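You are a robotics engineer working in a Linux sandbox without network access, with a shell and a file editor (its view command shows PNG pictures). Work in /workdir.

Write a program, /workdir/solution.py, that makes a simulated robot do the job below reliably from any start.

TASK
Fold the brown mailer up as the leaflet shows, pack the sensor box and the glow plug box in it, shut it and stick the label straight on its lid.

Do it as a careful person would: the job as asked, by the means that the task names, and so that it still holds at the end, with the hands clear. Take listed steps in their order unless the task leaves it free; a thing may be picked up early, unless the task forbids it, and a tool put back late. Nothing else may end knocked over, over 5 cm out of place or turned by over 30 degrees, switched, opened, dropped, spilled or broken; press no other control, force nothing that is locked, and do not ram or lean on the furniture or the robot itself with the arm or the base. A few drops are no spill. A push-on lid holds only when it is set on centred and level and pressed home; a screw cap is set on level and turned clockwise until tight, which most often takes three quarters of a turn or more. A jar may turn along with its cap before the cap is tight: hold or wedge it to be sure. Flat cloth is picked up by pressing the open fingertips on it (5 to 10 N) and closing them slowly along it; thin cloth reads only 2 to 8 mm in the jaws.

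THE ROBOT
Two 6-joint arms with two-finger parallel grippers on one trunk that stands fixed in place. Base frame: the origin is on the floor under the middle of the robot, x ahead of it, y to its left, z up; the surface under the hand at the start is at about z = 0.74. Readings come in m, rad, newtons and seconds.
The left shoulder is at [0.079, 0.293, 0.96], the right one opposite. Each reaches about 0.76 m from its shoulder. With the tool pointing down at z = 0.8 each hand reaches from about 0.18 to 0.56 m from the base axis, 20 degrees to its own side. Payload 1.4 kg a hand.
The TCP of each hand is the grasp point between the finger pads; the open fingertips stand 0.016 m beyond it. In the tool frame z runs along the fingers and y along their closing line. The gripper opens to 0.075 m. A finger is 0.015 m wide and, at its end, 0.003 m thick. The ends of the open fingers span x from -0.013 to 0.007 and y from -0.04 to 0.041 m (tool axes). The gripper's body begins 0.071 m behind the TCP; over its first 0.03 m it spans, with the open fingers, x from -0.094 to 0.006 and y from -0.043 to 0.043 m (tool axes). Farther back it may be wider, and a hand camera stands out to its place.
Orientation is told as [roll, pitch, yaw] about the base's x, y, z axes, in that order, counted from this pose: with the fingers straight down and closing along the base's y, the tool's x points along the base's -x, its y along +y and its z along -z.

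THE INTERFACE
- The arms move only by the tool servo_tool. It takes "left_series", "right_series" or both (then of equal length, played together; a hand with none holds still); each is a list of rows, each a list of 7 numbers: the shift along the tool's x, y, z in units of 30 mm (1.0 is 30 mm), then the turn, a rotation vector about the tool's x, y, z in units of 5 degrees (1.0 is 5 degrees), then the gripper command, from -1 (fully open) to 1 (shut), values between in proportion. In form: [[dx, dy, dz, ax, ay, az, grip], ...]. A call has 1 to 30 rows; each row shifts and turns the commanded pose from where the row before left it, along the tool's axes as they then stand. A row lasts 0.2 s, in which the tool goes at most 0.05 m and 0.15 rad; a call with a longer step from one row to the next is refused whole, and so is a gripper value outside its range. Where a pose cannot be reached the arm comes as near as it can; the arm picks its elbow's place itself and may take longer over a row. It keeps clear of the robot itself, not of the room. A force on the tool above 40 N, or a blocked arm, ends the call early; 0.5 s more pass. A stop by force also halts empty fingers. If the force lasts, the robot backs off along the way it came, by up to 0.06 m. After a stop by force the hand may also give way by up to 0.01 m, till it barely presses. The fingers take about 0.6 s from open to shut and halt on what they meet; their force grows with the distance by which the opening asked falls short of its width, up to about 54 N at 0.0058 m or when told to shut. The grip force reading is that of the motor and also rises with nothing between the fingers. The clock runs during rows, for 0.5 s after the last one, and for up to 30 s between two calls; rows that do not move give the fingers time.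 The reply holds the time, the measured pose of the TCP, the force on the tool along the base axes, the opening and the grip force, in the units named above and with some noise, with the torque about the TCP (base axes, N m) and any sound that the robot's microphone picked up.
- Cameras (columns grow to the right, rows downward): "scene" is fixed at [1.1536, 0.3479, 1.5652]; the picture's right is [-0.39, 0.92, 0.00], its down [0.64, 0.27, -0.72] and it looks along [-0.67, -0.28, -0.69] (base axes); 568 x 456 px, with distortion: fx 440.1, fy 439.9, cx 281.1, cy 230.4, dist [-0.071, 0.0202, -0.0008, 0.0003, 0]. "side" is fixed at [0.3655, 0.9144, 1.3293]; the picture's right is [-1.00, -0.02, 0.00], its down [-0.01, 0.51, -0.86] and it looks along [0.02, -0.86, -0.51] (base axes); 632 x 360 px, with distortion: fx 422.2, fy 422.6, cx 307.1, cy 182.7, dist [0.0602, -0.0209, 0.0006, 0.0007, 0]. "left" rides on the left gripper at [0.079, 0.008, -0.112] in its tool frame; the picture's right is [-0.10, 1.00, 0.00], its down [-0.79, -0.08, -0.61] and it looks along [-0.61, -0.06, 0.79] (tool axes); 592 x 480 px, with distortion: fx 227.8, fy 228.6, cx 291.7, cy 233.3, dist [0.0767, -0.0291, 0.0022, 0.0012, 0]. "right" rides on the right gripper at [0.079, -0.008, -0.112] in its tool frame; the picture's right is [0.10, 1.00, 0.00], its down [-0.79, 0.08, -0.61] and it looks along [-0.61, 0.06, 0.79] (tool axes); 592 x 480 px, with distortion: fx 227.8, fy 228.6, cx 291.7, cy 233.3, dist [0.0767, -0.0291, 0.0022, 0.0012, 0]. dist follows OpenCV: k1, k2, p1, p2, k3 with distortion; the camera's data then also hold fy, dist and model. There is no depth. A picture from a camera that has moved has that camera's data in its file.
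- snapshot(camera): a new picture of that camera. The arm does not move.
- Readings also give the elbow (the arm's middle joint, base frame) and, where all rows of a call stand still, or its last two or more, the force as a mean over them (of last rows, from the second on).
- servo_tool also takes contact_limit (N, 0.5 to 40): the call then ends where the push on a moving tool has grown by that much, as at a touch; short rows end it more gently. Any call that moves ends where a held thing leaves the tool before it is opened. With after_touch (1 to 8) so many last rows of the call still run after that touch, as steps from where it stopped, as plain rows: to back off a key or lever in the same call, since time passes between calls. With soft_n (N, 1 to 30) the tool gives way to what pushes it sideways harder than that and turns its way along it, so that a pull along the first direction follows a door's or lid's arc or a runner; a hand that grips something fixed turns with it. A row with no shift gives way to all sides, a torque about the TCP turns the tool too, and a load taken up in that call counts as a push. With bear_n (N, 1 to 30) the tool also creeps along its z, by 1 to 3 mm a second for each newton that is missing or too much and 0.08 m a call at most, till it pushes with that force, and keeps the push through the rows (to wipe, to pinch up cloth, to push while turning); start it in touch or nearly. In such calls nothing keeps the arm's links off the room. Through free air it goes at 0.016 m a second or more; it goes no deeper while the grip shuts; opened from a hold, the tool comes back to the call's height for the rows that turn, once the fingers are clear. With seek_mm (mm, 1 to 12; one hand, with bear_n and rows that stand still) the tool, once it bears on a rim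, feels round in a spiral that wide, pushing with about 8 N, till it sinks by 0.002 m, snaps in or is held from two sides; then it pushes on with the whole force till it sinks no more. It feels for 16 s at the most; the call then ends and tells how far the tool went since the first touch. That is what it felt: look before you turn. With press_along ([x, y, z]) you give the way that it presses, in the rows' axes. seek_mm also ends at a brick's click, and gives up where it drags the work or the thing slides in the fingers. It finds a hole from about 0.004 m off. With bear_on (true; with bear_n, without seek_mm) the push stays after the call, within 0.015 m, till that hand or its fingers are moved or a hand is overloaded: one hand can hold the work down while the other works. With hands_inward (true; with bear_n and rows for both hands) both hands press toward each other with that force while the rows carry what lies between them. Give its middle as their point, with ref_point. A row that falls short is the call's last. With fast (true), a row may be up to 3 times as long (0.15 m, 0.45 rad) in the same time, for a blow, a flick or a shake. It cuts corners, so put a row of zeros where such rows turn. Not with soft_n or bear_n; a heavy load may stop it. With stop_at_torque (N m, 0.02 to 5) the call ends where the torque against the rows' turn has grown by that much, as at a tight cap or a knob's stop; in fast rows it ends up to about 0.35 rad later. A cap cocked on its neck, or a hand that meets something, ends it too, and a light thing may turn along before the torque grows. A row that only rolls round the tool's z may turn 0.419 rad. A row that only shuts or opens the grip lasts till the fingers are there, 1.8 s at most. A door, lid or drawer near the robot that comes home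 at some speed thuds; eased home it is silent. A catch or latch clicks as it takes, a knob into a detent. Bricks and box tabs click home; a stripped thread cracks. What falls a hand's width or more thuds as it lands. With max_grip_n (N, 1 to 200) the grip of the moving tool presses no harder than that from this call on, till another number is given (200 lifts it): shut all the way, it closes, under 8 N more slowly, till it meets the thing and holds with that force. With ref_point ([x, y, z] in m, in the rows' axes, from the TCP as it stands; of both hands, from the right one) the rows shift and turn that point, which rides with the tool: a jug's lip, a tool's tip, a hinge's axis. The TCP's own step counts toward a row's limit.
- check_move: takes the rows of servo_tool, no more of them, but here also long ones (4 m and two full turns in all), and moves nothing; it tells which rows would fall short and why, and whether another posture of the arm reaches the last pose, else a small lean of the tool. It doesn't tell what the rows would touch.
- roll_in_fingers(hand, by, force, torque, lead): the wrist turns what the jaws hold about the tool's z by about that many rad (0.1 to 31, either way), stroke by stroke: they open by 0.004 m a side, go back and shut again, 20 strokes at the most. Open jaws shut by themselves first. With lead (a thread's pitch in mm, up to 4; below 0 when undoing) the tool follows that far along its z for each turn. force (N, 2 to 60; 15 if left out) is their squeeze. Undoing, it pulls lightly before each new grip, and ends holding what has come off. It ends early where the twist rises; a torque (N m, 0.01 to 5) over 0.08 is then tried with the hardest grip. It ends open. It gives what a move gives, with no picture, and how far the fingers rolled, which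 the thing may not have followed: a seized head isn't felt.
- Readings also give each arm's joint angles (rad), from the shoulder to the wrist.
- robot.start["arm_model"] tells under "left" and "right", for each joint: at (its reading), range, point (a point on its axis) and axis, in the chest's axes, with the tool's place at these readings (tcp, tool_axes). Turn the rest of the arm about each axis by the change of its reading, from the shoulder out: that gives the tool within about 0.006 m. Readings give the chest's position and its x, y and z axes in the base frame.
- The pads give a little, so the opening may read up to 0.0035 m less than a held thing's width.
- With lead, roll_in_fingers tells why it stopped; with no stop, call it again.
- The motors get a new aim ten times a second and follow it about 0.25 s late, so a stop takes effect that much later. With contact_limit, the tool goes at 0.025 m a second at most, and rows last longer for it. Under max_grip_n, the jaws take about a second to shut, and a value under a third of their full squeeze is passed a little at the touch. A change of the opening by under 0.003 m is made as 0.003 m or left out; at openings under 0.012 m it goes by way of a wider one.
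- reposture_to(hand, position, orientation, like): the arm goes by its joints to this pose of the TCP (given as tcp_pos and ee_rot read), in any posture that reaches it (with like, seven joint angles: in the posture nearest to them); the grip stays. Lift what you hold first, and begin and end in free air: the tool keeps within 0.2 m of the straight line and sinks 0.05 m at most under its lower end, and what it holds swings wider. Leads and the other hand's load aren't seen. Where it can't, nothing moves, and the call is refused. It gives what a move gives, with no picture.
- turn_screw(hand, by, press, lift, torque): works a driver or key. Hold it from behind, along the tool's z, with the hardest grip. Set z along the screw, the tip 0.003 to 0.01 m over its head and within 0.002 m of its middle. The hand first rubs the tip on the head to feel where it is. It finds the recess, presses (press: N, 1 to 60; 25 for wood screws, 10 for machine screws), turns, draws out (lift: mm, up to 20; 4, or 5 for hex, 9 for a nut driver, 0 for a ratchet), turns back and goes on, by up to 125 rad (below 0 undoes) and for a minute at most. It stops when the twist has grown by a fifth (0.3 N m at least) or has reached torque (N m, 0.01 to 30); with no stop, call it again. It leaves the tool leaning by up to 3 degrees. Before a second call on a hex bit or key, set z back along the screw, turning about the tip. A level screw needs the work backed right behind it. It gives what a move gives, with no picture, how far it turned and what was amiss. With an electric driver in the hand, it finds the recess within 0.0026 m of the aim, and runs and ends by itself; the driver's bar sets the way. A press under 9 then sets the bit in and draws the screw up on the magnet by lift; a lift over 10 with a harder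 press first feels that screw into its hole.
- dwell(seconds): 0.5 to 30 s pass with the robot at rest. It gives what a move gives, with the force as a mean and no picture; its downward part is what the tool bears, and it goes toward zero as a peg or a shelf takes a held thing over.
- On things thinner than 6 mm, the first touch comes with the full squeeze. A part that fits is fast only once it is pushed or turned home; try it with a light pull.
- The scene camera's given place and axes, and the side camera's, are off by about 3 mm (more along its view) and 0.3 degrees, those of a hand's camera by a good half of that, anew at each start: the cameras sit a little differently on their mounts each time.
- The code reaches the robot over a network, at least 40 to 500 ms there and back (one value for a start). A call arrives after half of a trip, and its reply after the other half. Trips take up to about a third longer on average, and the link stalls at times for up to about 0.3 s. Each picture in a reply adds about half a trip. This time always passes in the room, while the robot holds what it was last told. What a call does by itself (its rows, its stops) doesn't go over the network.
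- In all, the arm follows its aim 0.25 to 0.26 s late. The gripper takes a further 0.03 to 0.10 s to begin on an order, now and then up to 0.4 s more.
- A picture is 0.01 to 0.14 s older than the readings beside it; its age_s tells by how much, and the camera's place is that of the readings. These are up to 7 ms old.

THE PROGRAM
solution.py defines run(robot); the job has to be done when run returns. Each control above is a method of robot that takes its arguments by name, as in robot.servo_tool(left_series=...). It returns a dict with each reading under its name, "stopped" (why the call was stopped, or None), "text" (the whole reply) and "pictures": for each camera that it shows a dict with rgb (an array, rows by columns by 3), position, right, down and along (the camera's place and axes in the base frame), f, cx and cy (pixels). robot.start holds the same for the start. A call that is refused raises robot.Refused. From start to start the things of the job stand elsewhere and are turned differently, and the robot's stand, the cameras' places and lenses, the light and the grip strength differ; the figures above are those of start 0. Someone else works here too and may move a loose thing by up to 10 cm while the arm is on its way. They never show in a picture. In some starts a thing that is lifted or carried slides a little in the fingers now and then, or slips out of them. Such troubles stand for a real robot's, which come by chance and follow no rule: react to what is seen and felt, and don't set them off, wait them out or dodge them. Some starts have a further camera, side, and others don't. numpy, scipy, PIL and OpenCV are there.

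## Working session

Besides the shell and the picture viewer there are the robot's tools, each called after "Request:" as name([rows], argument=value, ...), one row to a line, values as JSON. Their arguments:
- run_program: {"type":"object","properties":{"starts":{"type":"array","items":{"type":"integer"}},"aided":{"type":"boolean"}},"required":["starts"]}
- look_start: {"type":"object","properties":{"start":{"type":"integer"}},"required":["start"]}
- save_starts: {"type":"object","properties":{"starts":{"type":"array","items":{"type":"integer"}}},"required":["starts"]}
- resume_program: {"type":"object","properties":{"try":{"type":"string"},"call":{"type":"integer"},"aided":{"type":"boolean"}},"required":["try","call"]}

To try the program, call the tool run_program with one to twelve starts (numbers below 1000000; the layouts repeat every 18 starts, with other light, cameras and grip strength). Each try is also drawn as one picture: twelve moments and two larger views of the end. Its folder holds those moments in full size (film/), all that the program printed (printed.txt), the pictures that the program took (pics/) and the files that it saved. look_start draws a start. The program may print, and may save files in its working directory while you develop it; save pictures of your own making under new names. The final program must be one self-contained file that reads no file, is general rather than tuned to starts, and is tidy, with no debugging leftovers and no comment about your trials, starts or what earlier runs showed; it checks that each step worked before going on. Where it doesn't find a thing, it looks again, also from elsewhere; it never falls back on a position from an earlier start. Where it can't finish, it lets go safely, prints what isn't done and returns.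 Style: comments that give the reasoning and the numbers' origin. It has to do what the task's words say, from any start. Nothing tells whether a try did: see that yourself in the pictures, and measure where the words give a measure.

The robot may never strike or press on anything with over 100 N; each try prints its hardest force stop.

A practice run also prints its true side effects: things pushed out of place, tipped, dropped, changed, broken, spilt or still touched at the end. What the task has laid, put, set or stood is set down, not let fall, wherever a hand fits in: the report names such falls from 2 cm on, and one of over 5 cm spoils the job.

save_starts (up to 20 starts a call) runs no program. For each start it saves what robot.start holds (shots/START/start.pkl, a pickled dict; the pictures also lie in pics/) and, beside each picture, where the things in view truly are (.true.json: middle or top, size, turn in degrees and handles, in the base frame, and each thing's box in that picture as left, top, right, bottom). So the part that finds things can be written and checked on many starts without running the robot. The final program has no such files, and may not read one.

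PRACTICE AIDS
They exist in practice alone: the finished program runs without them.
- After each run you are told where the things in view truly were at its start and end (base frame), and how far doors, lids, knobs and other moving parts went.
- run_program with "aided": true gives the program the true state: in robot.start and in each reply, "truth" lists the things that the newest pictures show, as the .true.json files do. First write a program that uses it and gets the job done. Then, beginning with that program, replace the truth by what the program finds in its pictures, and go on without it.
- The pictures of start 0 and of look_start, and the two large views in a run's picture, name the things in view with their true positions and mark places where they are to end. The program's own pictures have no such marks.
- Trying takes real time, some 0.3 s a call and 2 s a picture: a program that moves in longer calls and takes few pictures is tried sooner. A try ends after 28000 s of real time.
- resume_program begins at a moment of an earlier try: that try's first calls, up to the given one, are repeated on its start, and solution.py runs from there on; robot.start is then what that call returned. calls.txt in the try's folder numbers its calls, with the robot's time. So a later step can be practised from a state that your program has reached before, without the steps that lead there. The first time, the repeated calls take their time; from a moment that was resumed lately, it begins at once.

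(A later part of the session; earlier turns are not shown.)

```bash
cd /workdir; cat dev/e2.py dev/e3.py dev/e4.py dev/e5.py dev/e6.py dev/lib.py dev/show.py dev/search.py; ls runs; ls runs/022_start5 | head -30
```

```text
def calibrate(g):
    tr=g.tracker; S=g.robot.start['pictures']
    v=g.view('scene',S['scene']); pl,sc=find_blank([v],tr); tr.expect_place(pl,0.01,0.05); tr.update([v])
    for h in HANDS: say(h,tr.update([g.view(h,S[h])],(30,20,12,8,5,3,3)))
    c=apply(tr.frame,[0,0.04,0]); 
    for h in HANDS:
        o='right' if h=='left' else 'left'; s=-SIDE[h]
        g.move(o,tool([0.3,-s*0.36,0.93],-X),grip=SHUT)
        for d,a,lean,tw in [((0,0.04,0.15),180,0,0),((0.02,0.04,0.11),130,30,130),((0.0,0.05,0.12),80,20,160),((0.04,0.02,0.12),130,30,60),((-0.03,0.04,0.11),220,30,120),((-0.02,0.03,0.10),170,20,170)]:
            g.move(h,tool(c+np.array(d)*[1,s,1],heading(s*rad(a)),lean,heading(s*rad(tw))),speed=0.2,grip=SHUT); where(g,h)
            x0=g.tip(h); f=tr.update([g.view(h)]); say('fit %.2f'%f,(g.tip(h)[:3,3]-x0[:3,3])*1000)
    g.move(h,tool([0.3,s*0.36,0.93],-X))
    say(tr.x[:2]*1000,deg(tr.x[2]))
def experiment(g):
    calibrate(g); ckpt(g,'cal')
    # pictures of the right gripper from the left camera
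    for a in (90,180,0+25,135):
        g.move('right',tool([0.36,-0.12,0.84],heading(rad(-a-90)) if a<170 else heading(rad(-180+90))),grip=SHUT)
        g.move('left',tool([0.36,0.04,0.90],-X,55,Y),grip=OPEN)
        peek(g,'left')
    g.set_grip('right',OPEN); peek(g,'left')
    g.move_both({'left':tool([0.3,0.25,0.9],-X),'right':tool([0.3,-0.3,0.9],-X)},grips={'left':SHUT,'right':SHUT})
    M=g.tracker.frame
    for lean in (0,35):
        T=tool(apply(M,mm(-130,0,20)),heading(rad(140)),lean); g.move('left',T); where(g,'left'); g.settle('left'); where(g,'left','settled')
        for z in (10,5,0,-5,-10,-15,-20,20):
            g.move('left',tool(apply(M,mm(-130,0,z)),heading(rad(140)),lean),speed=0.04); where(g,'left',f'z{z}')
def experiment(g):
    M=g.tracker.frame
    def W(x,y,z,cam,lean=0,to=None): return M@tool(mm(x,y,z),heading(rad(cam)),lean,None if to is None else heading(rad(to)))
    def F(*f): return M[:3,:3]@np.array(f,float)
    g.move('right',[W(55,30,40,0,25)],grip=opening(0.04)); g.move('right',[W(55,30,3,0,25),(W(55,30,3,0,25),F(0,0,-10))],speed=0.06); where(g,'right')
    x=-40; o=(180,10,-90)
    g.move('left',[W(x,-135,40,*o)],grip=SHUT); g.move('left',[W(x,-135,0,*o),(W(x,-135,0,*o),F(0,0,-2))],speed=0.05); where(g,'left')
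    g.move('left',[(W(x,-123.5,0,*o),F(0,1,-2)),(W(x,-123.5,0,*o),F(0,4,-1.5))],speed=0.03); where(g,'left'); peek(g,'left','scene')
    ckpt(g,'edge')
    def arc(a,r=69.5,f=3):
        a=rad(a); return (W(x,-54-r*np.cos(a),r*np.sin(a),*o),F(0,f*np.cos(a),-f*np.sin(a)*0.5))
    for a0,a1 in((0,15),(15,30),(30,50)):
        g.move('left',[arc(a) for a in np.linspace(a0,a1,5)[1:]],speed=0.03); where(g,'left'); peek(g,'left','scene')
    g.move('left',[W(x,-90,45,*o),W(x,-62,45,*o)],speed=0.03); where(g,'left'); peek(g,'left','scene')
    ckpt(g,'up')
    g.move('left',[W(x,-125,45,*o)],speed=0.05); where(g,'left'); peek(g,'left','scene')
    g.robot.dwell(seconds=10); peek(g,'scene')
import re
def experiment(g):
    rng=np.random.default_rng(0); out=[]
    def rows(h,poses):
        a=g.arms[h].aim; R=[]
        for T in poses:
            st=TIP@inverse(a)@T@inverse(TIP); a=T
            R.append([*(st[:3,3]/0.03).tolist(),*(deg(turn_of(st[:3,:3]))/5).tolist(),1.0])
        return R
    def rnd(h,p):
        s=-SIDE[h]
        return tool(p,heading(s*rad(rng.uniform(30,240))),rng.uniform(0,50),heading(s*rad(rng.uniform(0,200))))
    def feas(h,ps):
        q=g.arms[h].q; Q=[]
        for T in ps:
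            q,m=g.chains[h].solve(T,q)
            if m>1e-3 or g.chains[h].margin(q)<0.03: return None
            Q.append(q)
        return Q
    for k in range(12):
        h,o=('left','right') if k%2 else ('right','left'); s=-SIDE[h]
        g.move(h,tool([0.36,s*0.3,0.88],-X))
        while True:
            T=rnd(o,[rng.uniform(0.36,0.42),0,0.82])
            if feas(o,[T]) and g.plan(o,[T],0.2): break
        g.move(o,T,0.2,grip=SHUT); n=0
        while n<25:
            T2=rnd(h,T[:3,3]+rng.uniform(-0.05,0.05,3)); P=[shifted(T2,Y*s*d) for d in np.linspace(0.22,-0.02,30)]; Q=feas(h,P)
            if Q is None: continue
            r=g.robot.check_move(**{h+'_series':rows(h,P)}); n+=1
            out.append((h,Q,o,g.joints(o),r['text']))
    pickle.dump(out,open('probe.pkl','wb'))
def experiment(g):
    tr=g.tracker; M=tr.frame; h='right'
    def W(x,y,z,cam,lean=0,to=None): return tr.frame@tool(mm(x,y,z),heading(rad(cam)),lean,None if to is None else heading(rad(to)))
    def true(n): return SPY.truth['brown mailer '+n]['now']
    x=45; tilt=5
    def P(a,w,N=0,z=0,y=-46):
        piv=apply(M,mm(x,y,2.8))
        T=shifted(about(piv,-M[:3,0]*rad(a))@W(x,y-w/2,2.8,0,tilt,0),Z*z/1000)
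        return (T,np.r_[-N*Z,np.cross(piv-T[:3,3],-N*Z)])
    for k in range(4):
        a=true('front wall')
        if a>42: break
        w=min(75,8+66.3*np.cos(rad(a))+2)
        g.move(h,[P(2,75,z=10)],grip=OPEN); g.move(h,[P(2,w,z=8)],grip=opening(w/1000)); g.move(h,[P(2,w),P(2,w,22)],0.05); where(g,h)
        g.set_grip(h,opening((w-14)/1000),max_grip_n=10); where(g,h); w2=g.width(h)*1000
        g.move(h,[P(b,w2,22,y=-46-(w-w2)/2) for b in np.linspace(2,36,7)[1:]],speed=0.06); where(g,h); peek(g,h)
        g.set_grip(h,OPEN); g.move(h,[P(36,75,z=10),P(2,75,z=10)],0.08); peek(g,h)
    ckpt(g,'front2')
    for w in (60,45,30,15,5):
        g.move(h,[P(-5*(w>20),w,8,z=2,y=-50)],0.05,grip=opening(w/1000),max_grip_n=200); where(g,h)
    g.set_grip(h,SHUT); peek(g,h)
    def G(a,N=8): return (about(apply(M,mm(x,-54,1.4)),-M[:3,0]*rad(a))@W(x,-54,6,0,tilt,0),-N*Z)
    for a in (0,15,25,35):
        g.move(h,[G(0)],0.05); g.set_grip(h,SHUT); g.move(h,[G(a)],0.05); where(g,h); peek(g,h); g.move(h,[G(0,0)],0.05); g.set_grip(h,OPEN); peek(g,h,tag='free')
    g.robot.dwell(seconds=20); peek(g,h)
    ckpt(g,'front3')
def experiment(g):
    tr=g.tracker; h='right'; o='left'
    def W(x,y,z,cam,lean=0,to=None): return tr.frame@tool(mm(x,y,z),heading(rad(cam)),lean,None if to is None else heading(rad(to)))
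    def true(n): return SPY.truth['brown mailer '+n]['now']
    def sync():
        m=SPY.truth['brown mailer']; tr.x[:3]=[m['centre'][0]+0.001,m['centre'][1],rad(m['yaw'])]
    g.move(h,[shifted(g.goal(h),Z*0.09)]); sync()
    def P(a,r=50,out=3):
        return W(25,-54-r*np.cos(rad(a))-out*np.sin(rad(a)),1.4+r*np.sin(rad(a))-out*np.cos(rad(a)),0,45,-70)
    g.move_both({h:[W(25,-105,95,0,45,-70)],o:[W(-10,45,100,-120,30,150)]},grips={h:SHUT,o:SHUT})
    g.move(h,[P(55,out=8)])
    g.move(o,[W(10,45,12,-120,30,150)]); g.drive({o:[W(10,45,6,-120,30,150)]}); g.move(o,[(W(10,45,3,-120,30,150),-20*Z)],0.05); where(g,o)
    a0=55
    for a in (105,120,135,150,165):
        g.drive({h:[P(b) for b in np.arange(a0+10,a+1,5)][1::2]+[P(a)]}); where(g,h); peek(g,'scene',tag=f'{a}'); print('   push',tr.frame[:3,:3].T@g.arms[h].push[:3])
        a0=int(0.7*(a-20))-5
        g.move(h,[(P(b),g.arms[h].push[:3]*max(0,(b-a0-10)/(a-a0-10))) for b in np.linspace(a,a0,6)[1:]],0.1); peek(g,'scene',tag='free'); sync()
    ckpt(g,'over')
    g.move(h,[P(a0-20),shifted(P(a0-20),Z*0.05)]); peek(g,'side',h)
import glob, pickle, sys, json, os
sys.path.insert(0,'/workdir/tmp')
for _f in sorted(glob.glob('/workdir/src/*.py')): exec(compile(open(_f).read(),_f,'exec'))
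np.set_printoptions(precision=2,suppress=True,linewidth=200)
def draw(view,state,sc=1):
    im=cv2.resize(view.rgb[:,:,::-1],None,fx=sc,fy=sc,interpolation=cv2.INTER_CUBIC); poses=panel_poses(state)
    frames = np.array([poses[name] for name in NAMES])[RIM_OWNER]
    P = np.einsum("nij,nj->ni", frames[:, :3, :3], RIM_PLACE) + frames[:, :3, 3]
    hid=hidden_by_panels(poses,view.eye,P,RIM_OWNER)
    for uv in view.project(P[~hid]): cv2.circle(im,tuple((((uv+0.5)*sc-0.5)*8).astype(int)),4,(255,0,0),-1,cv2.LINE_AA,3)
    return im
def grid(ims,cols,out='/workdir/tmp/a.png'):
    H=max(i.shape[0] for i in ims);W=max(i.shape[1] for i in ims)
    ims=[cv2.copyMakeBorder(np.ascontiguousarray(i),0,H-i.shape[0],0,W-i.shape[1],0) for i in ims]
    while len(ims)%cols: ims.append(np.zeros_like(ims[0]))
    cv2.imwrite(out,np.vstack([np.hstack(ims[i:i+cols]) for i in range(0,len(ims),cols)]))
def load(run):
    D=pickle.load(open(f'/workdir/runs/{run}/log.pkl','rb'))
    D['chains']={h:Chain(D['model'][h],np.array(D['chest'])) for h in HANDS}
    D['snaps']=[e for e in D['log'] if 'pic' in e]
    return D
def getview(D,e):
    p=dict(e['pic']); p['rgb']=cv2.imdecode(np.frombuffer(p['rgb'],np.uint8),1)
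    v=View(e['kw']['camera'],p,e['q']); tr=Tracker(D['chains']); tr.x=e['x'].copy(); tr.cov=e['cov'].copy(); tr.place(v); v.widths=e['w']
    return v,tr
import sys; sys.path.insert(0,'/workdir/dev')
from lib import *
# show.py run cols size [first last] [cams]   -> crops about the mailer for fixed cameras
D=load(sys.argv[1]); cols=int(sys.argv[2]); size=int(sys.argv[3]); lo=int(sys.argv[4]) if len(sys.argv)>4 else 0; hi=int(sys.argv[5]) if len(sys.argv)>5 else 1e9
cams=sys.argv[6].split(',') if len(sys.argv)>6 else None; span=float(sys.argv[7]) if len(sys.argv)>7 else 0.2
ims=[]
for e in D['snaps']:
    if not lo<=e['n']<=hi or (cams and cams!=['all'] and e['kw']['camera'] not in cams): continue
    v,tr=getview(D,e); im=v.rgb[:,:,::-1]
    if v.camera not in HANDS:
        c=np.r_[tr.x[:2],0.79]; uv=v.project(c); r=span*v.focal[0]/np.linalg.norm(c-v.eye); s=size/(2*r)
        im=cv2.warpAffine(im,np.array([[s,0,size/2-s*uv[0]],[0,s,size*0.4-s*uv[1]]]),(size,int(size*0.8)),flags=cv2.INTER_CUBIC)
    else: im=cv2.resize(im[::-1,::-1],(size,int(size*0.8)),interpolation=cv2.INTER_AREA)
    im=im.copy(); cv2.putText(im,f"{e['n']} {v.camera} {e['tag']}",(3,14),0,0.5,(0,0,255),2); ims.append(im)
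print(len(ims)); grid(ims,cols)
import sys; sys.path.insert(0,'/workdir/dev')
from lib import *
RANGE=np.array([[-2.58,3.02],[-1.54,2.06],[0.03,3.05],[-1.54,1.54],[0.03,3.11],[-2.06,2.06]])
def fik(h,p,R):
    """vectorised closed-form IK -> q (N,6), margin, J4 point, elbow, hub"""
    s=SIDE[h]; F=np.array([1,s,1.]); p=p*F; x=R[...,0]*F; z=R[...,2]*F
    hub=p-0.044*x-0.1823*z; d=hub-[0.0601,-0.3,0.9598]; q1=np.arctan2(d[...,1],d[...,0]); er=np.stack([np.cos(q1),np.sin(q1),0*q1],-1); et=np.cross(Z,er)
    q5=np.arccos(np.clip((z*et).sum(-1),-1,1)); pt=np.arctan2(-z[...,2],(z*er).sum(-1)); pt=np.where(pt<-1.5,pt+2*np.pi,pt)
    r=np.hypot(d[...,0],d[...,1])-0.02-0.074*np.cos(pt); u=d[...,2]+0.074*np.sin(pt); L=np.hypot(r,u); a,b=0.264,0.2522
    c=(a*a+L*L-b*b)/(2*a*L); q2=np.arctan2(r,u)-np.arccos(np.clip(c,-1,1)); pf=np.arctan2(-(u-a*np.cos(q2)),r-a*np.sin(q2))+rad(13.76)
    x0=-(er*np.sin(pt)[...,None]+Z*np.cos(pt)[...,None]); q6=np.arctan2((np.cross(x0,x)*z).sum(-1),(x0*x).sum(-1))
    q=np.stack([q1,q2,pf-q2+np.pi/2,pt-pf,q5,q6],-1); m=np.minimum(q-RANGE[:,0],RANGE[:,1]-q).min(-1); m=np.minimum(m,(a+b-L)*10)
    o=np.array([0.0601,-0.3,0.9598]); j4=o+er*(r+0.02)[...,None]+Z*u[...,None]; el=o+er*(0.02+a*np.sin(q2))[...,None]+Z*(a*np.cos(q2))[...,None]
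    up=-x0
    return q,m,j4*F,el*F,hub*F,up*F
def Rs(cam,lean,to):
    cam,lean,to=[np.ravel(v) for v in np.broadcast_arrays(cam,lean,to)]; x=np.stack([np.cos(rad(cam)),np.sin(rad(cam)),0*cam],-1); R=np.stack([x,np.cross(-Z,x),np.broadcast_to(-Z,x.shape)],-1)
    return Rotation.from_rotvec(rad(lean)[:,None]*np.stack([-np.sin(rad(to)),np.cos(rad(to)),0*to],-1)).as_matrix()@R
def mkstate(cx,cy,yaw,**ang):
    x=np.r_[cx,cy,rad(yaw),np.zeros(len(CREASES))]
    for n,a in ang.items():
        n=n.replace('_',' ')
        for k,c in enumerate(CREASES):
            if c==n or c.endswith(' '+n): x[3+k]=rad(a)
    return x
def off_panel(C,name,T):
    p=apply(inverse(T),C); o=PANELS[name][3]; a=o; e=np.roll(o,-1,0)-o; w=p[...,None,:2]-a
    t=np.clip((w*e).sum(-1)/(e*e).sum(-1),0,1); d=np.linalg.norm(w-t[...,None]*e,axis=-1).min(-1); cr=e[:,0]*w[...,1]-e[:,1]*w[...,0]
    if name=='front': ins=(np.abs(p[...,0])<0.09)&(p[...,1]<-0.054)&(p[...,1]>-0.1203)
    else: ins=(cr>=-2e-5).all(-1)|(cr<=2e-5).all(-1)
    return np.hypot(np.where(ins,0,d),np.maximum(np.abs(p[...,2]-CARD/2)-CARD/2,0))
def balls(h,p,R,width=0):
    hb=HAND_BALLS
    if width: hb=np.vstack([hb[:9]+[0,width/2,0,0],hb[:9]-[0,width/2,0,0],hb[9:]])
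    q,m,j4,el,hub,up=fik(h,p,R); C=np.einsum('nij,bj->nbi',R,hb[:,:3])+p[:,None]
    arm=np.stack([el+(j4-el)*t for t in (0.3,0.5,0.7,0.85,1)]+[hub,hub+up*0.03,hub+up*0.055,(hub+j4)/2],1)
    return np.concatenate([C,arm],1),np.r_[hb[:,3],[0.033]*9],q,m
def rate(h,state,p,R,width=0,skip=2,names=NAMES,other=None):
    """p,R in base frame -> joint margin, clearance (mm) from panels / table / beam"""
    C,r,q,m=balls(h,p,R,width); ok=m>0; cl=np.full((len(p),4),-99.); keep=np.ones(len(r),bool); keep[:skip]=False
    if width: keep[9:9+skip]=False
    Ck,rk=C[ok][:,keep],r[keep]; poses=panel_poses(state)
    if ok.any():
        cl[ok,0]=np.min([(off_panel(Ck,n,poses[n])-rk).min(1) for n in names],0)*1000; cl[ok,1]=(Ck[...,2]-rk-TABLE).min(1)*1000
        cl[ok,2]=(np.linalg.norm(np.maximum(np.maximum(BEAM[0]-Ck,Ck-BEAM[1]),0),axis=-1)-rk).min(1)*1000
        cl[ok,3]=999 if other is None else np.min([(np.linalg.norm(Ck-c,axis=-1)-rk-rr).min(1) for c,rr in zip(*other)],0)*1000
    return q,m,cl
G=np.array([(c,l,t) for l in range(0,90,8) for t in (range(-180,180,12) if l else [0]) for c in range(-180,180,15)],float); GR=Rs(*G.T)
if __name__=='__main__':
    from off import CH
    for h in HANDS:
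        q=np.array([0.3,0.5,1.4,1.0,1.2,0.4]); T=CH[h].tip(q); print(fik(h,T[:3,3],T[:3,:3])[0])
    for yaw in (-90,-110,-130):
      for a in (30,50,70,90,110,138):
        st=mkstate(0.36,0.03,yaw,front=75,back=a); P=panel_poses(st); s=f'{yaw} {a}: '
        for x in (20,60,80):
            c=apply(P['back'],mm(x,108,-5)); R=P['floor'][:3,:3]@GR; p=c-R@mm(2,0,-5)
            q,m,cl=rate('right',st,p,R,skip=1,names=['back','lid','tuck','right back ear','right wing','front','right front ear']); sc=np.minimum(np.minimum(cl[:,0],cl[:,1]),(m-0.12)*50); i=sc.argmax()
            s+=f' x{x} n={(sc>-1).sum()} best {sc[i]:.0f} {G[i].astype(int)} |'
        print(s)
002_start16
003_start16
004_start16
004_start4
005_start5
006_start5
007_start5
008_start5
009_start5
010_start5
011_start5
012_start5
013_start5
014_start5
015_start5
016_start5
017_start5
018_start5
019_start5
020_start5
021_start5
022_start5
calls.txt
film
film.png
log.pkl
pics
printed.txt
solution.py
```

View /workdir/start0/pics/000_scene.png

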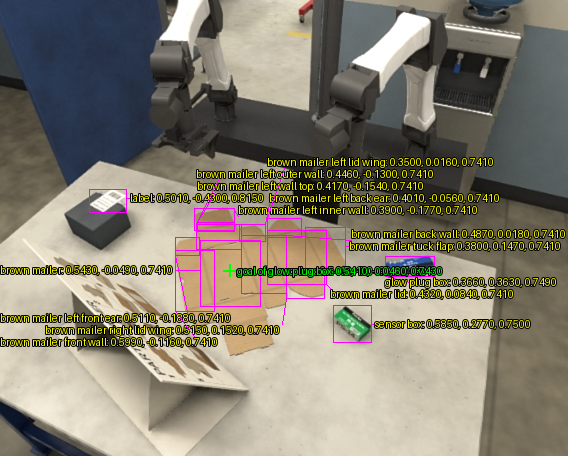

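```bash
cd /workdir; cat tmp/lay.py; python3 tmp/lay.py; python3 -c "
import cv2; print(cv2.imread('/workdir/tmp/a.png').shape)"
```

```text
import sys; sys.path.insert(0,'/workdir/dev')
from lib import *
ims=[]
for s in range(18):
    st=pickle.load(open(f'shots/{s}/start.pkl','rb')); v=View('scene',st['pictures']['scene'],None); c=0.004
    xs=np.arange(0.9,0.05,-c); ys=np.arange(0.65,-0.65,-c); P=np.stack([*np.meshgrid(xs,ys,indexing='ij'),np.full((len(xs),len(ys)),TABLE)],-1); uv=v.project(P).astype('f4')
    im=cv2.remap(v.rgb[:,:,::-1],uv[...,0],uv[...,1],cv2.INTER_LINEAR)
    px=lambda p:(int((0.65-p[1])/c),int((0.9-p[0])/c))
    for x in (0.2,0.4,0.6):
        for y in (-0.4,-0.2,0,0.2,0.4): cv2.circle(im,px((x,y)),1,(0,0,255),-1)
    T={t['name']:t for f in glob.glob(f'shots/{s}/pics/*.true.json') for t in json.load(open(f))['things']}
    l=T['label']; a=rad(l['yaw']); F=pose(l['centre'],turn(Z*a)); cv2.polylines(im,[np.array([px(p) for p in apply(F,mm(-28,-40,0)*np.array([[1,1,1],[-1,1,1],[-1,-1,1],[1,-1,1]]))])],True,(255,0,0))
    cv2.putText(im,str(s),(3,14),0,0.5,(0,0,255),2); ims.append(im)
grid(ims,4)
(1065, 1300, 3)
```

View /workdir/tmp/a.png

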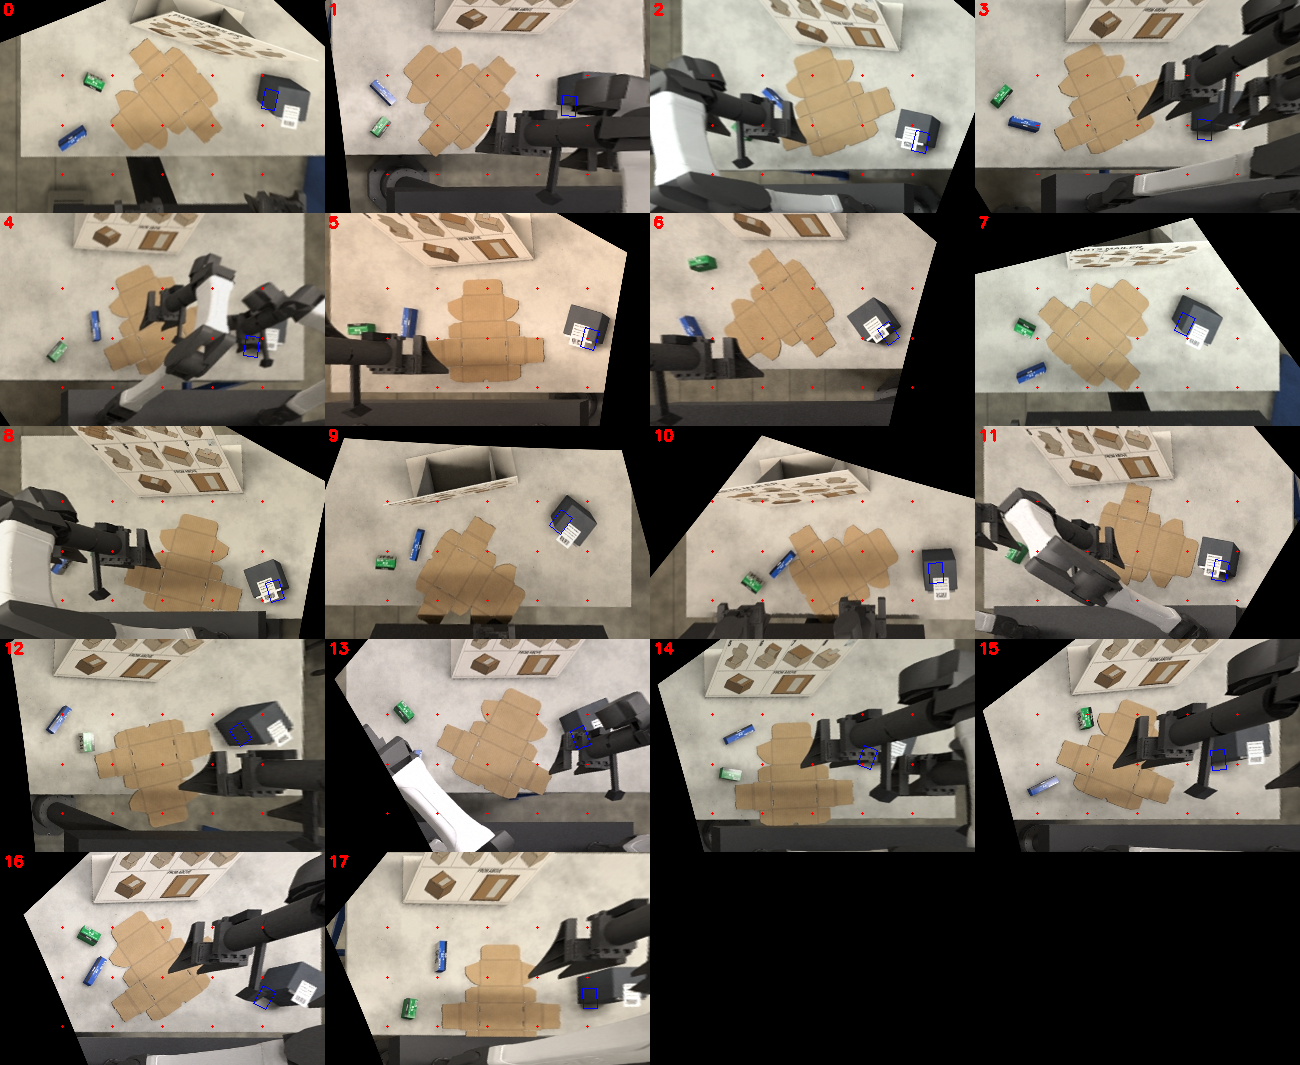

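```bash
cd /workdir; for r in 012 014 016; do echo "--- $r"; sed -n '/^def experiment/,/^RESUME/p' runs/${r}_start5/solution.py | cut -c1-220 | head -24; cut -c1-200 runs/${r}_start5/printed.txt | head -20; done; echo; cut -c1-170 runs/021_start5/printed.txt | head -60
```

```text
--- 012
def experiment(g):
    tr=g.tracker
    def W(x,y,z,cam,lean=0,to=None): return tr.frame@tool(mm(x,y,z),heading(rad(cam)),lean,None if to is None else heading(rad(to)))
    def F(*f): return tr.frame[:3,:3]@np.array(f,float)
    y=0; o=(-90,30,180)
    def arc(a,f,r=72):
        a=rad(a); return (W(-160.2-r*np.cos(a),y,2+r*np.sin(a),*o),F(f*np.cos(a),0,-f*np.sin(a)*0.5))
    for a,f in ((22,5),(32,4),(45,3),(60,2)):
        g.move('left',[arc(a,f)],speed=0.02); where(g,'left'); peek(g,'left')
    g.move('left',[W(-215,y,50,*o)],speed=0.03); where(g,'left'); peek(g,'left')
    g.move('left',[W(-225,y,20,*o)],speed=0.03); where(g,'left'); peek(g,'left','scene')
    o=(-90,10,180)
    for x in (-170,-130,-95):
        g.move('left',[W(-210,y,25,*o),W(x,y,25,*o)],speed=0.05); where(g,'left'); peek(g,'left','scene')
        g.move('left',[W(-225,y,25,*o)],speed=0.05); peek(g,'scene',tag='free')
    g.robot.dwell(seconds=20); peek(g,'scene')
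    ckpt(g,'edge')

RESUME='eJyUvHc01/8b/4+iJJUdIXtly+Z62Tt7RvbeMyOysiKRPZIVCkVDKJdCEiKrnaKlpaSSqH7vz+vZ93fO75zfH9/8UacTx3HO5Rr3++3+SNpYVP+AgvyRUCiSQxlcaKyZQxlTmMMaHBUUGivp4hES7iUZFBUY6ecWHu4WW5iz1SXcyyMkOCIyPMojsrCgMIea/JmFOZuCPYlPKSg0pkgr
[66 t=96]  left at [-212.3   -5.2   31.4] off [14.7 -5.2  2.4] F [-1.1  0.8 -1. ] w 0.0
[67 t=96]  |  | mailer ([0.378, 0.003, 0.741], -88.0, 0)
[68 t=98]  left at [-208.3   -1.6   44. ] off [13.  -1.6  3.8] F [-1.  -0.5 -1.7] w 0.0
[69 t=98]  |  | mailer ([0.378, 0.003, 0.741], -88.0, 0)
[70 t=100]  left at [-202.     1.5   56.6] off [9.1 1.5 3.7] F [-1.6  0.9 -0.7] w 0.0
[71 t=100]  |  | mailer ([0.378, 0.003, 0.741], -88.0, 0)
[72 t=102]  left at [-191.5   -0.8   65.6] off [ 4.7 -0.8  1.2] F [-0.  -1.2 -1.2] w 0.0
[73 t=102]  |  | mailer ([0.378, 0.003, 0.741], -88.0, 0)
[74 t=104]  left at [-212.1    0.3   51.7] off [2.9 0.3 1.7] F [0.1 0.1 1.8] w 0.0
[75 t=104]  |  | mailer ([0.378, 0.003, 0.741], -88.0, 0)
[76 t=107]  left at [-222.    -3.9   20.7] off [ 3.  -3.9  0.7] F [ 0.3 -0.2  0.1] w 0.0
[78 t=107]  |  | mailer ([0.378, 0.003, 0.741], -88.0, 0)
[79 t=110]  left at [-168.5    1.5   24. ] off [ 1.5  1.5 -1. ] F [-1.7 -3.1  0.3] w 0.0
[81 t=110]  |  | mailer ([0.378, 0.003, 0.741], -88.0, 0)
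[83 t=113] free |  | mailer ([0.378, 0.003, 0.741], -88.0, 0)
[84 t=116]  left at [-128.7    2.    25.7] off [1.3 2.  0.7] F [-1.5 -4.7  0.4] w 0.0
[86 t=116]  |  | mailer ([0.378, 0.003, 0.741], -88.0, 0)
[88 t=120] free |  | mailer ([0.378, 0.003, 0.741], -88.0, 0)
[89 t=124]  left at [-93.9   1.   27.4] off [1.1 1.  2.4] F [-2.7 -2.2  0.5] w 0.0
[91 t=124]  |  | mailer ([0.378, 0.003, 0.741], -88.0, 0)
--- 014
def experiment(g):
    tr=g.tracker
    def W(x,y,z,cam,lean=0,to=None): return tr.frame@tool(mm(x,y,z),heading(rad(cam)),lean,None if to is None else heading(rad(to)))
    def F(*f): return tr.frame[:3,:3]@np.array(f,float)
    H=W(60,0,3,-90,30,0)
    g.move('right',[shifted(H,0.04*Z)],grip=opening(0.0)); g.move('right',[H,(H,-15*Z)],speed=0.06)
    def P(x,z,lean=0): return W(x,0,z,-90,lean,180)
    f=4
    def P(x,z,lean=0): return W(x-6,0,z,180,lean,0)
    g.move('left',[P(-245,30)],grip=SHUT); g.move('left',[P(-240,0),(P(-240,0),F(0,0,-2))],speed=0.05)
    g.move('left',[(P(-231.5,0),F(1,0,-2)),(P(-231.5,0),F(f,0,-2))],speed=0.03)
    def arc(a,r=100):
        a=rad(a); return (P(-231.5+r-r*np.cos(a),r*np.sin(a),deg(a)*0.3),F(f*np.cos(a),0,-f*np.sin(a)*0.5))
    a0=0
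    for a in (15,25,35,45,55,65,80):
        g.move('left',[arc(b) for b in np.linspace(a0,a,4)[1:]],speed=0.02); a0=a; where(g,'left'); peek(g,'scene')
    g.move('left',[P(-220,110),P(-250,60)],0.05); peek(g,'scene')
    g.robot.dwell(seconds=10); peek(g,'scene')

RESUME='eJyUvHc01/8b/4+iJJUdIXtly+Z62Tt7Rvbee0VWViSyR7JCoWgI5VJIJZHVTtHSEqkkqt/783r2/Z3zO+f3xzd/1OnEcZxzucb9frs/kjcWv35IQf5ILBLJpQwuMubLpYwtymUNjgoKjZN08QgJ95IMigqM9HMLD3eLK8rd6hLu5RESHBEZHuURWVRYlEtN/syi3E3BnsSnFBYZU6QX
[40 t=74]  left at [-213.     8.2   25.2] off [21.1  8.2 -0.7] F [1.2 2.9 0. ] w 0.0
[41 t=74]  | left inner wall=1 left wall top=1 | mailer ([0.378, 0.004, 0.741], -88.0, 0)
[42 t=77]  left at [-207.1    7.1   40.1] off [21.   7.1 -2.2] F [-0.8 -0.3 -0.3] w 0.0
[43 t=77]  | left inner wall=1 left wall top=1 | mailer ([0.378, 0.004, 0.741], -88.0, 0)
[44 t=79]  left at [-200.5    7.7   56. ] off [18.9  7.7 -1.4] F [-1.4 -1.4 -0.5] w 0.0
[45 t=79]  | left inner wall=1 left wall top=1 | mailer ([0.378, 0.004, 0.741], -88.0, 0)
[46 t=82]  left at [-191.4    4.5   64.8] off [16.7  4.5 -5.9] F [-1.6 -1.8  1. ] w 0.0
[47 t=82]  | left inner wall=1 left wall top=1 | mailer ([0.378, 0.004, 0.741], -88.0, 0)
[48 t=84]  left at [-181.2    4.3   75.9] off [13.7  4.3 -6. ] F [-2.4 -2.9  0.8] w 0.0
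[49 t=84]  | left inner wall=1 left wall top=1 | mailer ([0.378, 0.004, 0.741], -88.0, 0)
[50 t=86]  left at [-168.4    2.9   84.1] off [11.3  2.9 -6.5] F [-1.9 -1.  -0.9] w 0.0
[51 t=86]  | left inner wall=1 left wall top=1 | mailer ([0.378, 0.004, 0.741], -88.0, 0)
[52 t=89]  left at [-147.9    1.1   91.8] off [ 6.9  1.1 -6.7] F [-2.5 -1.7 -0.8] w 0.0
[53 t=89]  | left inner wall=1 left wall top=1 | mailer ([0.378, 0.004, 0.741], -88.0, 0)
[55 t=94]  | left inner wall=1 left wall top=1 | mailer ([0.378, 0.004, 0.741], -88.0, 0)
[57 t=105]  | left inner wall=1 left wall top=1 | mailer ([0.378, 0.004, 0.741], -88.0, 0)
== ckpt end call 57 t=105
--- 016
def experiment(g):
    tr=g.tracker; M=tr.frame; h='right'
    def W(x,y,z,cam,lean=0,to=None): return tr.frame@tool(mm(x,y,z),heading(rad(cam)),lean,None if to is None else heading(rad(to)))
    g.move('left',tool([0.33,0.27,0.9],-X))
    x=40; piv=apply(M,mm(x,-48,2.8))
    def P(a,N=0,w=75,z=0):
        T=shifted(about(piv,-M[:3,0]*rad(a))@W(x,-48-w/2,2.8,0),Z*z/1000)
        return (T,np.r_[-N*Z,np.cross(piv-T[:3,3],-N*Z)])
    g.move(h,[P(-3,z=30)],grip=OPEN); g.settle(h); g.move(h,[P(-3),(P(-3)[0],-20*Z)],speed=0.05); where(g,h)
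    g.set_grip(h,opening(0.062),max_grip_n=14); where(g,h); say(g.reading['right_finger_force'])
    w=g.width(h)*1000
    piv=apply(M,mm(x,-48-(75-w)/2,2.8))
    def P(a,N=0,z=0):
        T=shifted(about(piv,-M[:3,0]*rad(a))@W(x,-48-37.5,2.8,0),Z*z/1000)
        return (T,np.r_[-N*Z,np.cross(piv-T[:3,3],-N*Z)])
    g.move(h,[P(b,22) for b in np.linspace(-3,30,7)[1:]],speed=0.05); where(g,h); say(g.reading['right_finger_force']); peek(g,h)
    g.set_grip(h,OPEN); g.move(h,[P(30,z=10),P(0,z=50)],0.06); peek(g,h); g.robot.dwell(seconds=10); peek(g,h)
    ckpt(g,'front1')

RESUME='eJyUvHc01/8b/4+iJJUdIXtly+Z62Tt7Rvbee0VWViSyR7JCoWgI5VJIJZHVTtHSEqkkqt/783r2/Z3zO+f3xzd/1OnEcZxzucb9frs/kjcWv35IQf5ILBLJpQwuMubLpYwtymUNjgoKjZN08QgJ95IMigqM9HMLD3eLK8rd6hLu5RESHBEZHuURWVRYlEtN/syi3E3BnsSnFBYZU6QX
[39 t=71]  right at [ 39.3 -90.7  -0.6] off [-0.7 -5.3 -1.5] F [-0.   2.1 21.4] w 74.5
[40 t=73]  right at [ 40.6 -92.9  -0.7] off [ 0.6 -7.5 -1.5] F [ 0.1 -1.4 22.1] w 64.4
[40 t=73] 7.4
[41 t=76]  right at [ 40.6 -84.4  16.8] off [ 0.6 -3.2 -2.1] F [-1.6 -0.3 21.2] w 63.2
[41 t=76] 10.9
[42 t=76]  | front wall=32 | mailer ([0.377, 0.004, 0.741], -88.0, 0)
[45 t=80]  | front wall=9 | mailer ([0.377, 0.004, 0.742], -88.0, 0)
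[47 t=92]  | front wall=9 | mailer ([0.377, 0.004, 0.742], -88.0, 0)
== ckpt front1 call 47 t=92
== ckpt end call 47 t=92

[50 t=96]  right at [ 45.7 -92.7   0.8] off [ 0.7 -9.3 -3.4] F [-1.  -1.4 25.3] w 74.9
[51 t=102]  right at [ 45.1 -91.3   1.1] off [ 0.1 -7.8 -3. ] F [-1.2 -0.5 23.2] w 72.2
[52 t=105]  right at [ 43.8 -79.1  19. ] off [-1.2 -2.5 -5. ] F [ 0.7 -3.3 20.7] w 62.8
[53 t=105]  | front wall=42 | mailer ([0.379, 0.004, 0.741], -88.0, 0)
[56 t=109]  | front wall=14 | mailer ([0.379, 0.004, 0.742], -88.0, 0)
[59 t=113]  right at [ 47.  -91.3   1.6] off [ 2.  -8.2 -2.5] F [-2.1 -0.3 22.1] w 74.5
[60 t=119]  right at [ 48.2 -89.8   1.1] off [ 3.2 -6.7 -3. ] F [-2.3 -0.8 23.2] w 70.6
[61 t=122]  right at [ 45.3 -78.5  18.8] off [ 0.3 -2.2 -4.8] F [ 0.2 -2.4 21.1] w 62.8
[62 t=122]  | front wall=47 | mailer ([0.379, 0.004, 0.741], -88.0, 0)
[65 t=126]  | front wall=19 | mailer ([0.381, 0.005, 0.742], -88.0, 0)
[68 t=131]  right at [ 45.9 -89.8   2. ] off [ 0.9 -7.6 -2. ] F [-0.1  0.2 23. ] w 74.5
[69 t=136]  right at [ 47.2 -87.3   1.1] off [ 2.2 -5.  -3. ] F [-1.2 -0.7 22. ] w 67.5
[70 t=140]  right at [ 45.6 -76.1  18.1] off [ 0.6 -0.3 -4.5] F [ 2.3 -3.2 21.5] w 61.2
[71 t=140]  | front wall=54 | mailer ([0.381, 0.005, 0.741], -88.0, 0)
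[74 t=144]  | front wall=24 | mailer ([0.38, 0.005, 0.742], -88.0, 0)
[77 t=148]  right at [ 46.2 -89.4   1.4] off [ 1.2 -8.1 -2.6] F [-1.9  0.7 21.2] w 71.8
[78 t=154]  right at [ 45.9 -87.5   1.1] off [ 0.9 -6.1 -2.9] F [-1.9 -0.2 21.4] w 65.5
[79 t=157]  right at [ 44.4 -75.5  17.9] off [-0.6 -0.4 -4.2] F [ 1.9 -3.  19.9] w 59.7
[80 t=157]  | front wall=58 | mailer ([0.38, 0.005, 0.741], -88.0, 0)
[83 t=161]  | front wall=27 | mailer ([0.38, 0.005, 0.742], -88.0, 0)
== ckpt front2 call 83 t=161
[84 t=163]  right at [ 47.6 -90.6   2.6] off [  2.6 -10.7   0.4] F [-1.9  0.3  9.5] w 59.7
[85 t=164]  right at [ 48.5 -90.    6.6] off [  3.5 -17.6   3.8] F [ 0.1 -6.6 13.6] w 46.0
[86 t=165]  right at [ 46.7 -80.5  14.6] off [  1.7 -15.6  11.2] F [-1.6 -4.8 17.1] w 32.8
[87 t=167]  right at [ 47.  -73.2  30.2] off [  2.  -15.7  25.4] F [-0.2 -7.7 24.5] w 19.1
[88 t=168]  right at [ 47.3 -62.9  36.8] off [  2.3 -10.4  32. ] F [-0.5 -6.6 26.3] w 12.5
[90 t=169]  | front wall=86 | mailer ([0.396, 0.005, 0.741], -90.0, 0)
[93 t=172]  right at [ 44.2 -43.2  40.4] off [-0.8 10.8 34.4] F [ 0.8 -1.3 24.2] w 2.7
[94 t=172]  | front wall=86 | mailer ([0.396, 0.005, 0.741], -90.0, 0)
[97 t=176] free | front wall=48 | mailer ([0.406, 0.006, 0.742], -89.0, 0)
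[100 t=180]  right at [ 44.2 -48.    2.8] off [-0.8  4.8 -3.1] F [ 3.1 -4.4  7.4] w 2.3
[101 t=180]  | front wall=101 | mailer ([0.386, 0.008, 0.741], -89.0, 0)
[104 t=184] free | front wall=54 right back ear=1 | mailer ([0.393, 0.007, 0.742], -88.0, 0)
[107 t=189]  right at [ 42.6 -32.4   7.7] off [-2.4 19.7  2.1] F [ 1.8 -4.4  8.7] w 2.3
[108 t=189]  | front wall=104 back wall=2 right back ear=1 | mailer ([0.401, 0.01, 0.744], -88.0, 2)
[111 t=193] free | front wall=57 right back ear=1 | mailer ([0.39, 0.006, 0.742], -88.0, 0)
[114 t=198]  right at [ 42.2 -29.5  19.2] off [-2.8 21.9 14. ] F [ 0.5 -4.1 13.7] w 2.7
[115 t=198]  | front wall=106 left outer wall=1 right outer wall=2 back wall=9 right back ear=1 | mailer ([0.401, 0.01, 0.75], -88.0, 9)
[118 t=202] free | front wall=60 right back ear=1 | mailer ([0.385, 0.005, 0.742], -88.0, 0)
[120 t=224]  | front wall=60 right back ear=1 | mailer ([0.385, 0.005, 0.742], -88.0, 0)
== ckpt front3 call 120 t=224
== ckpt end call 120 t=224
```

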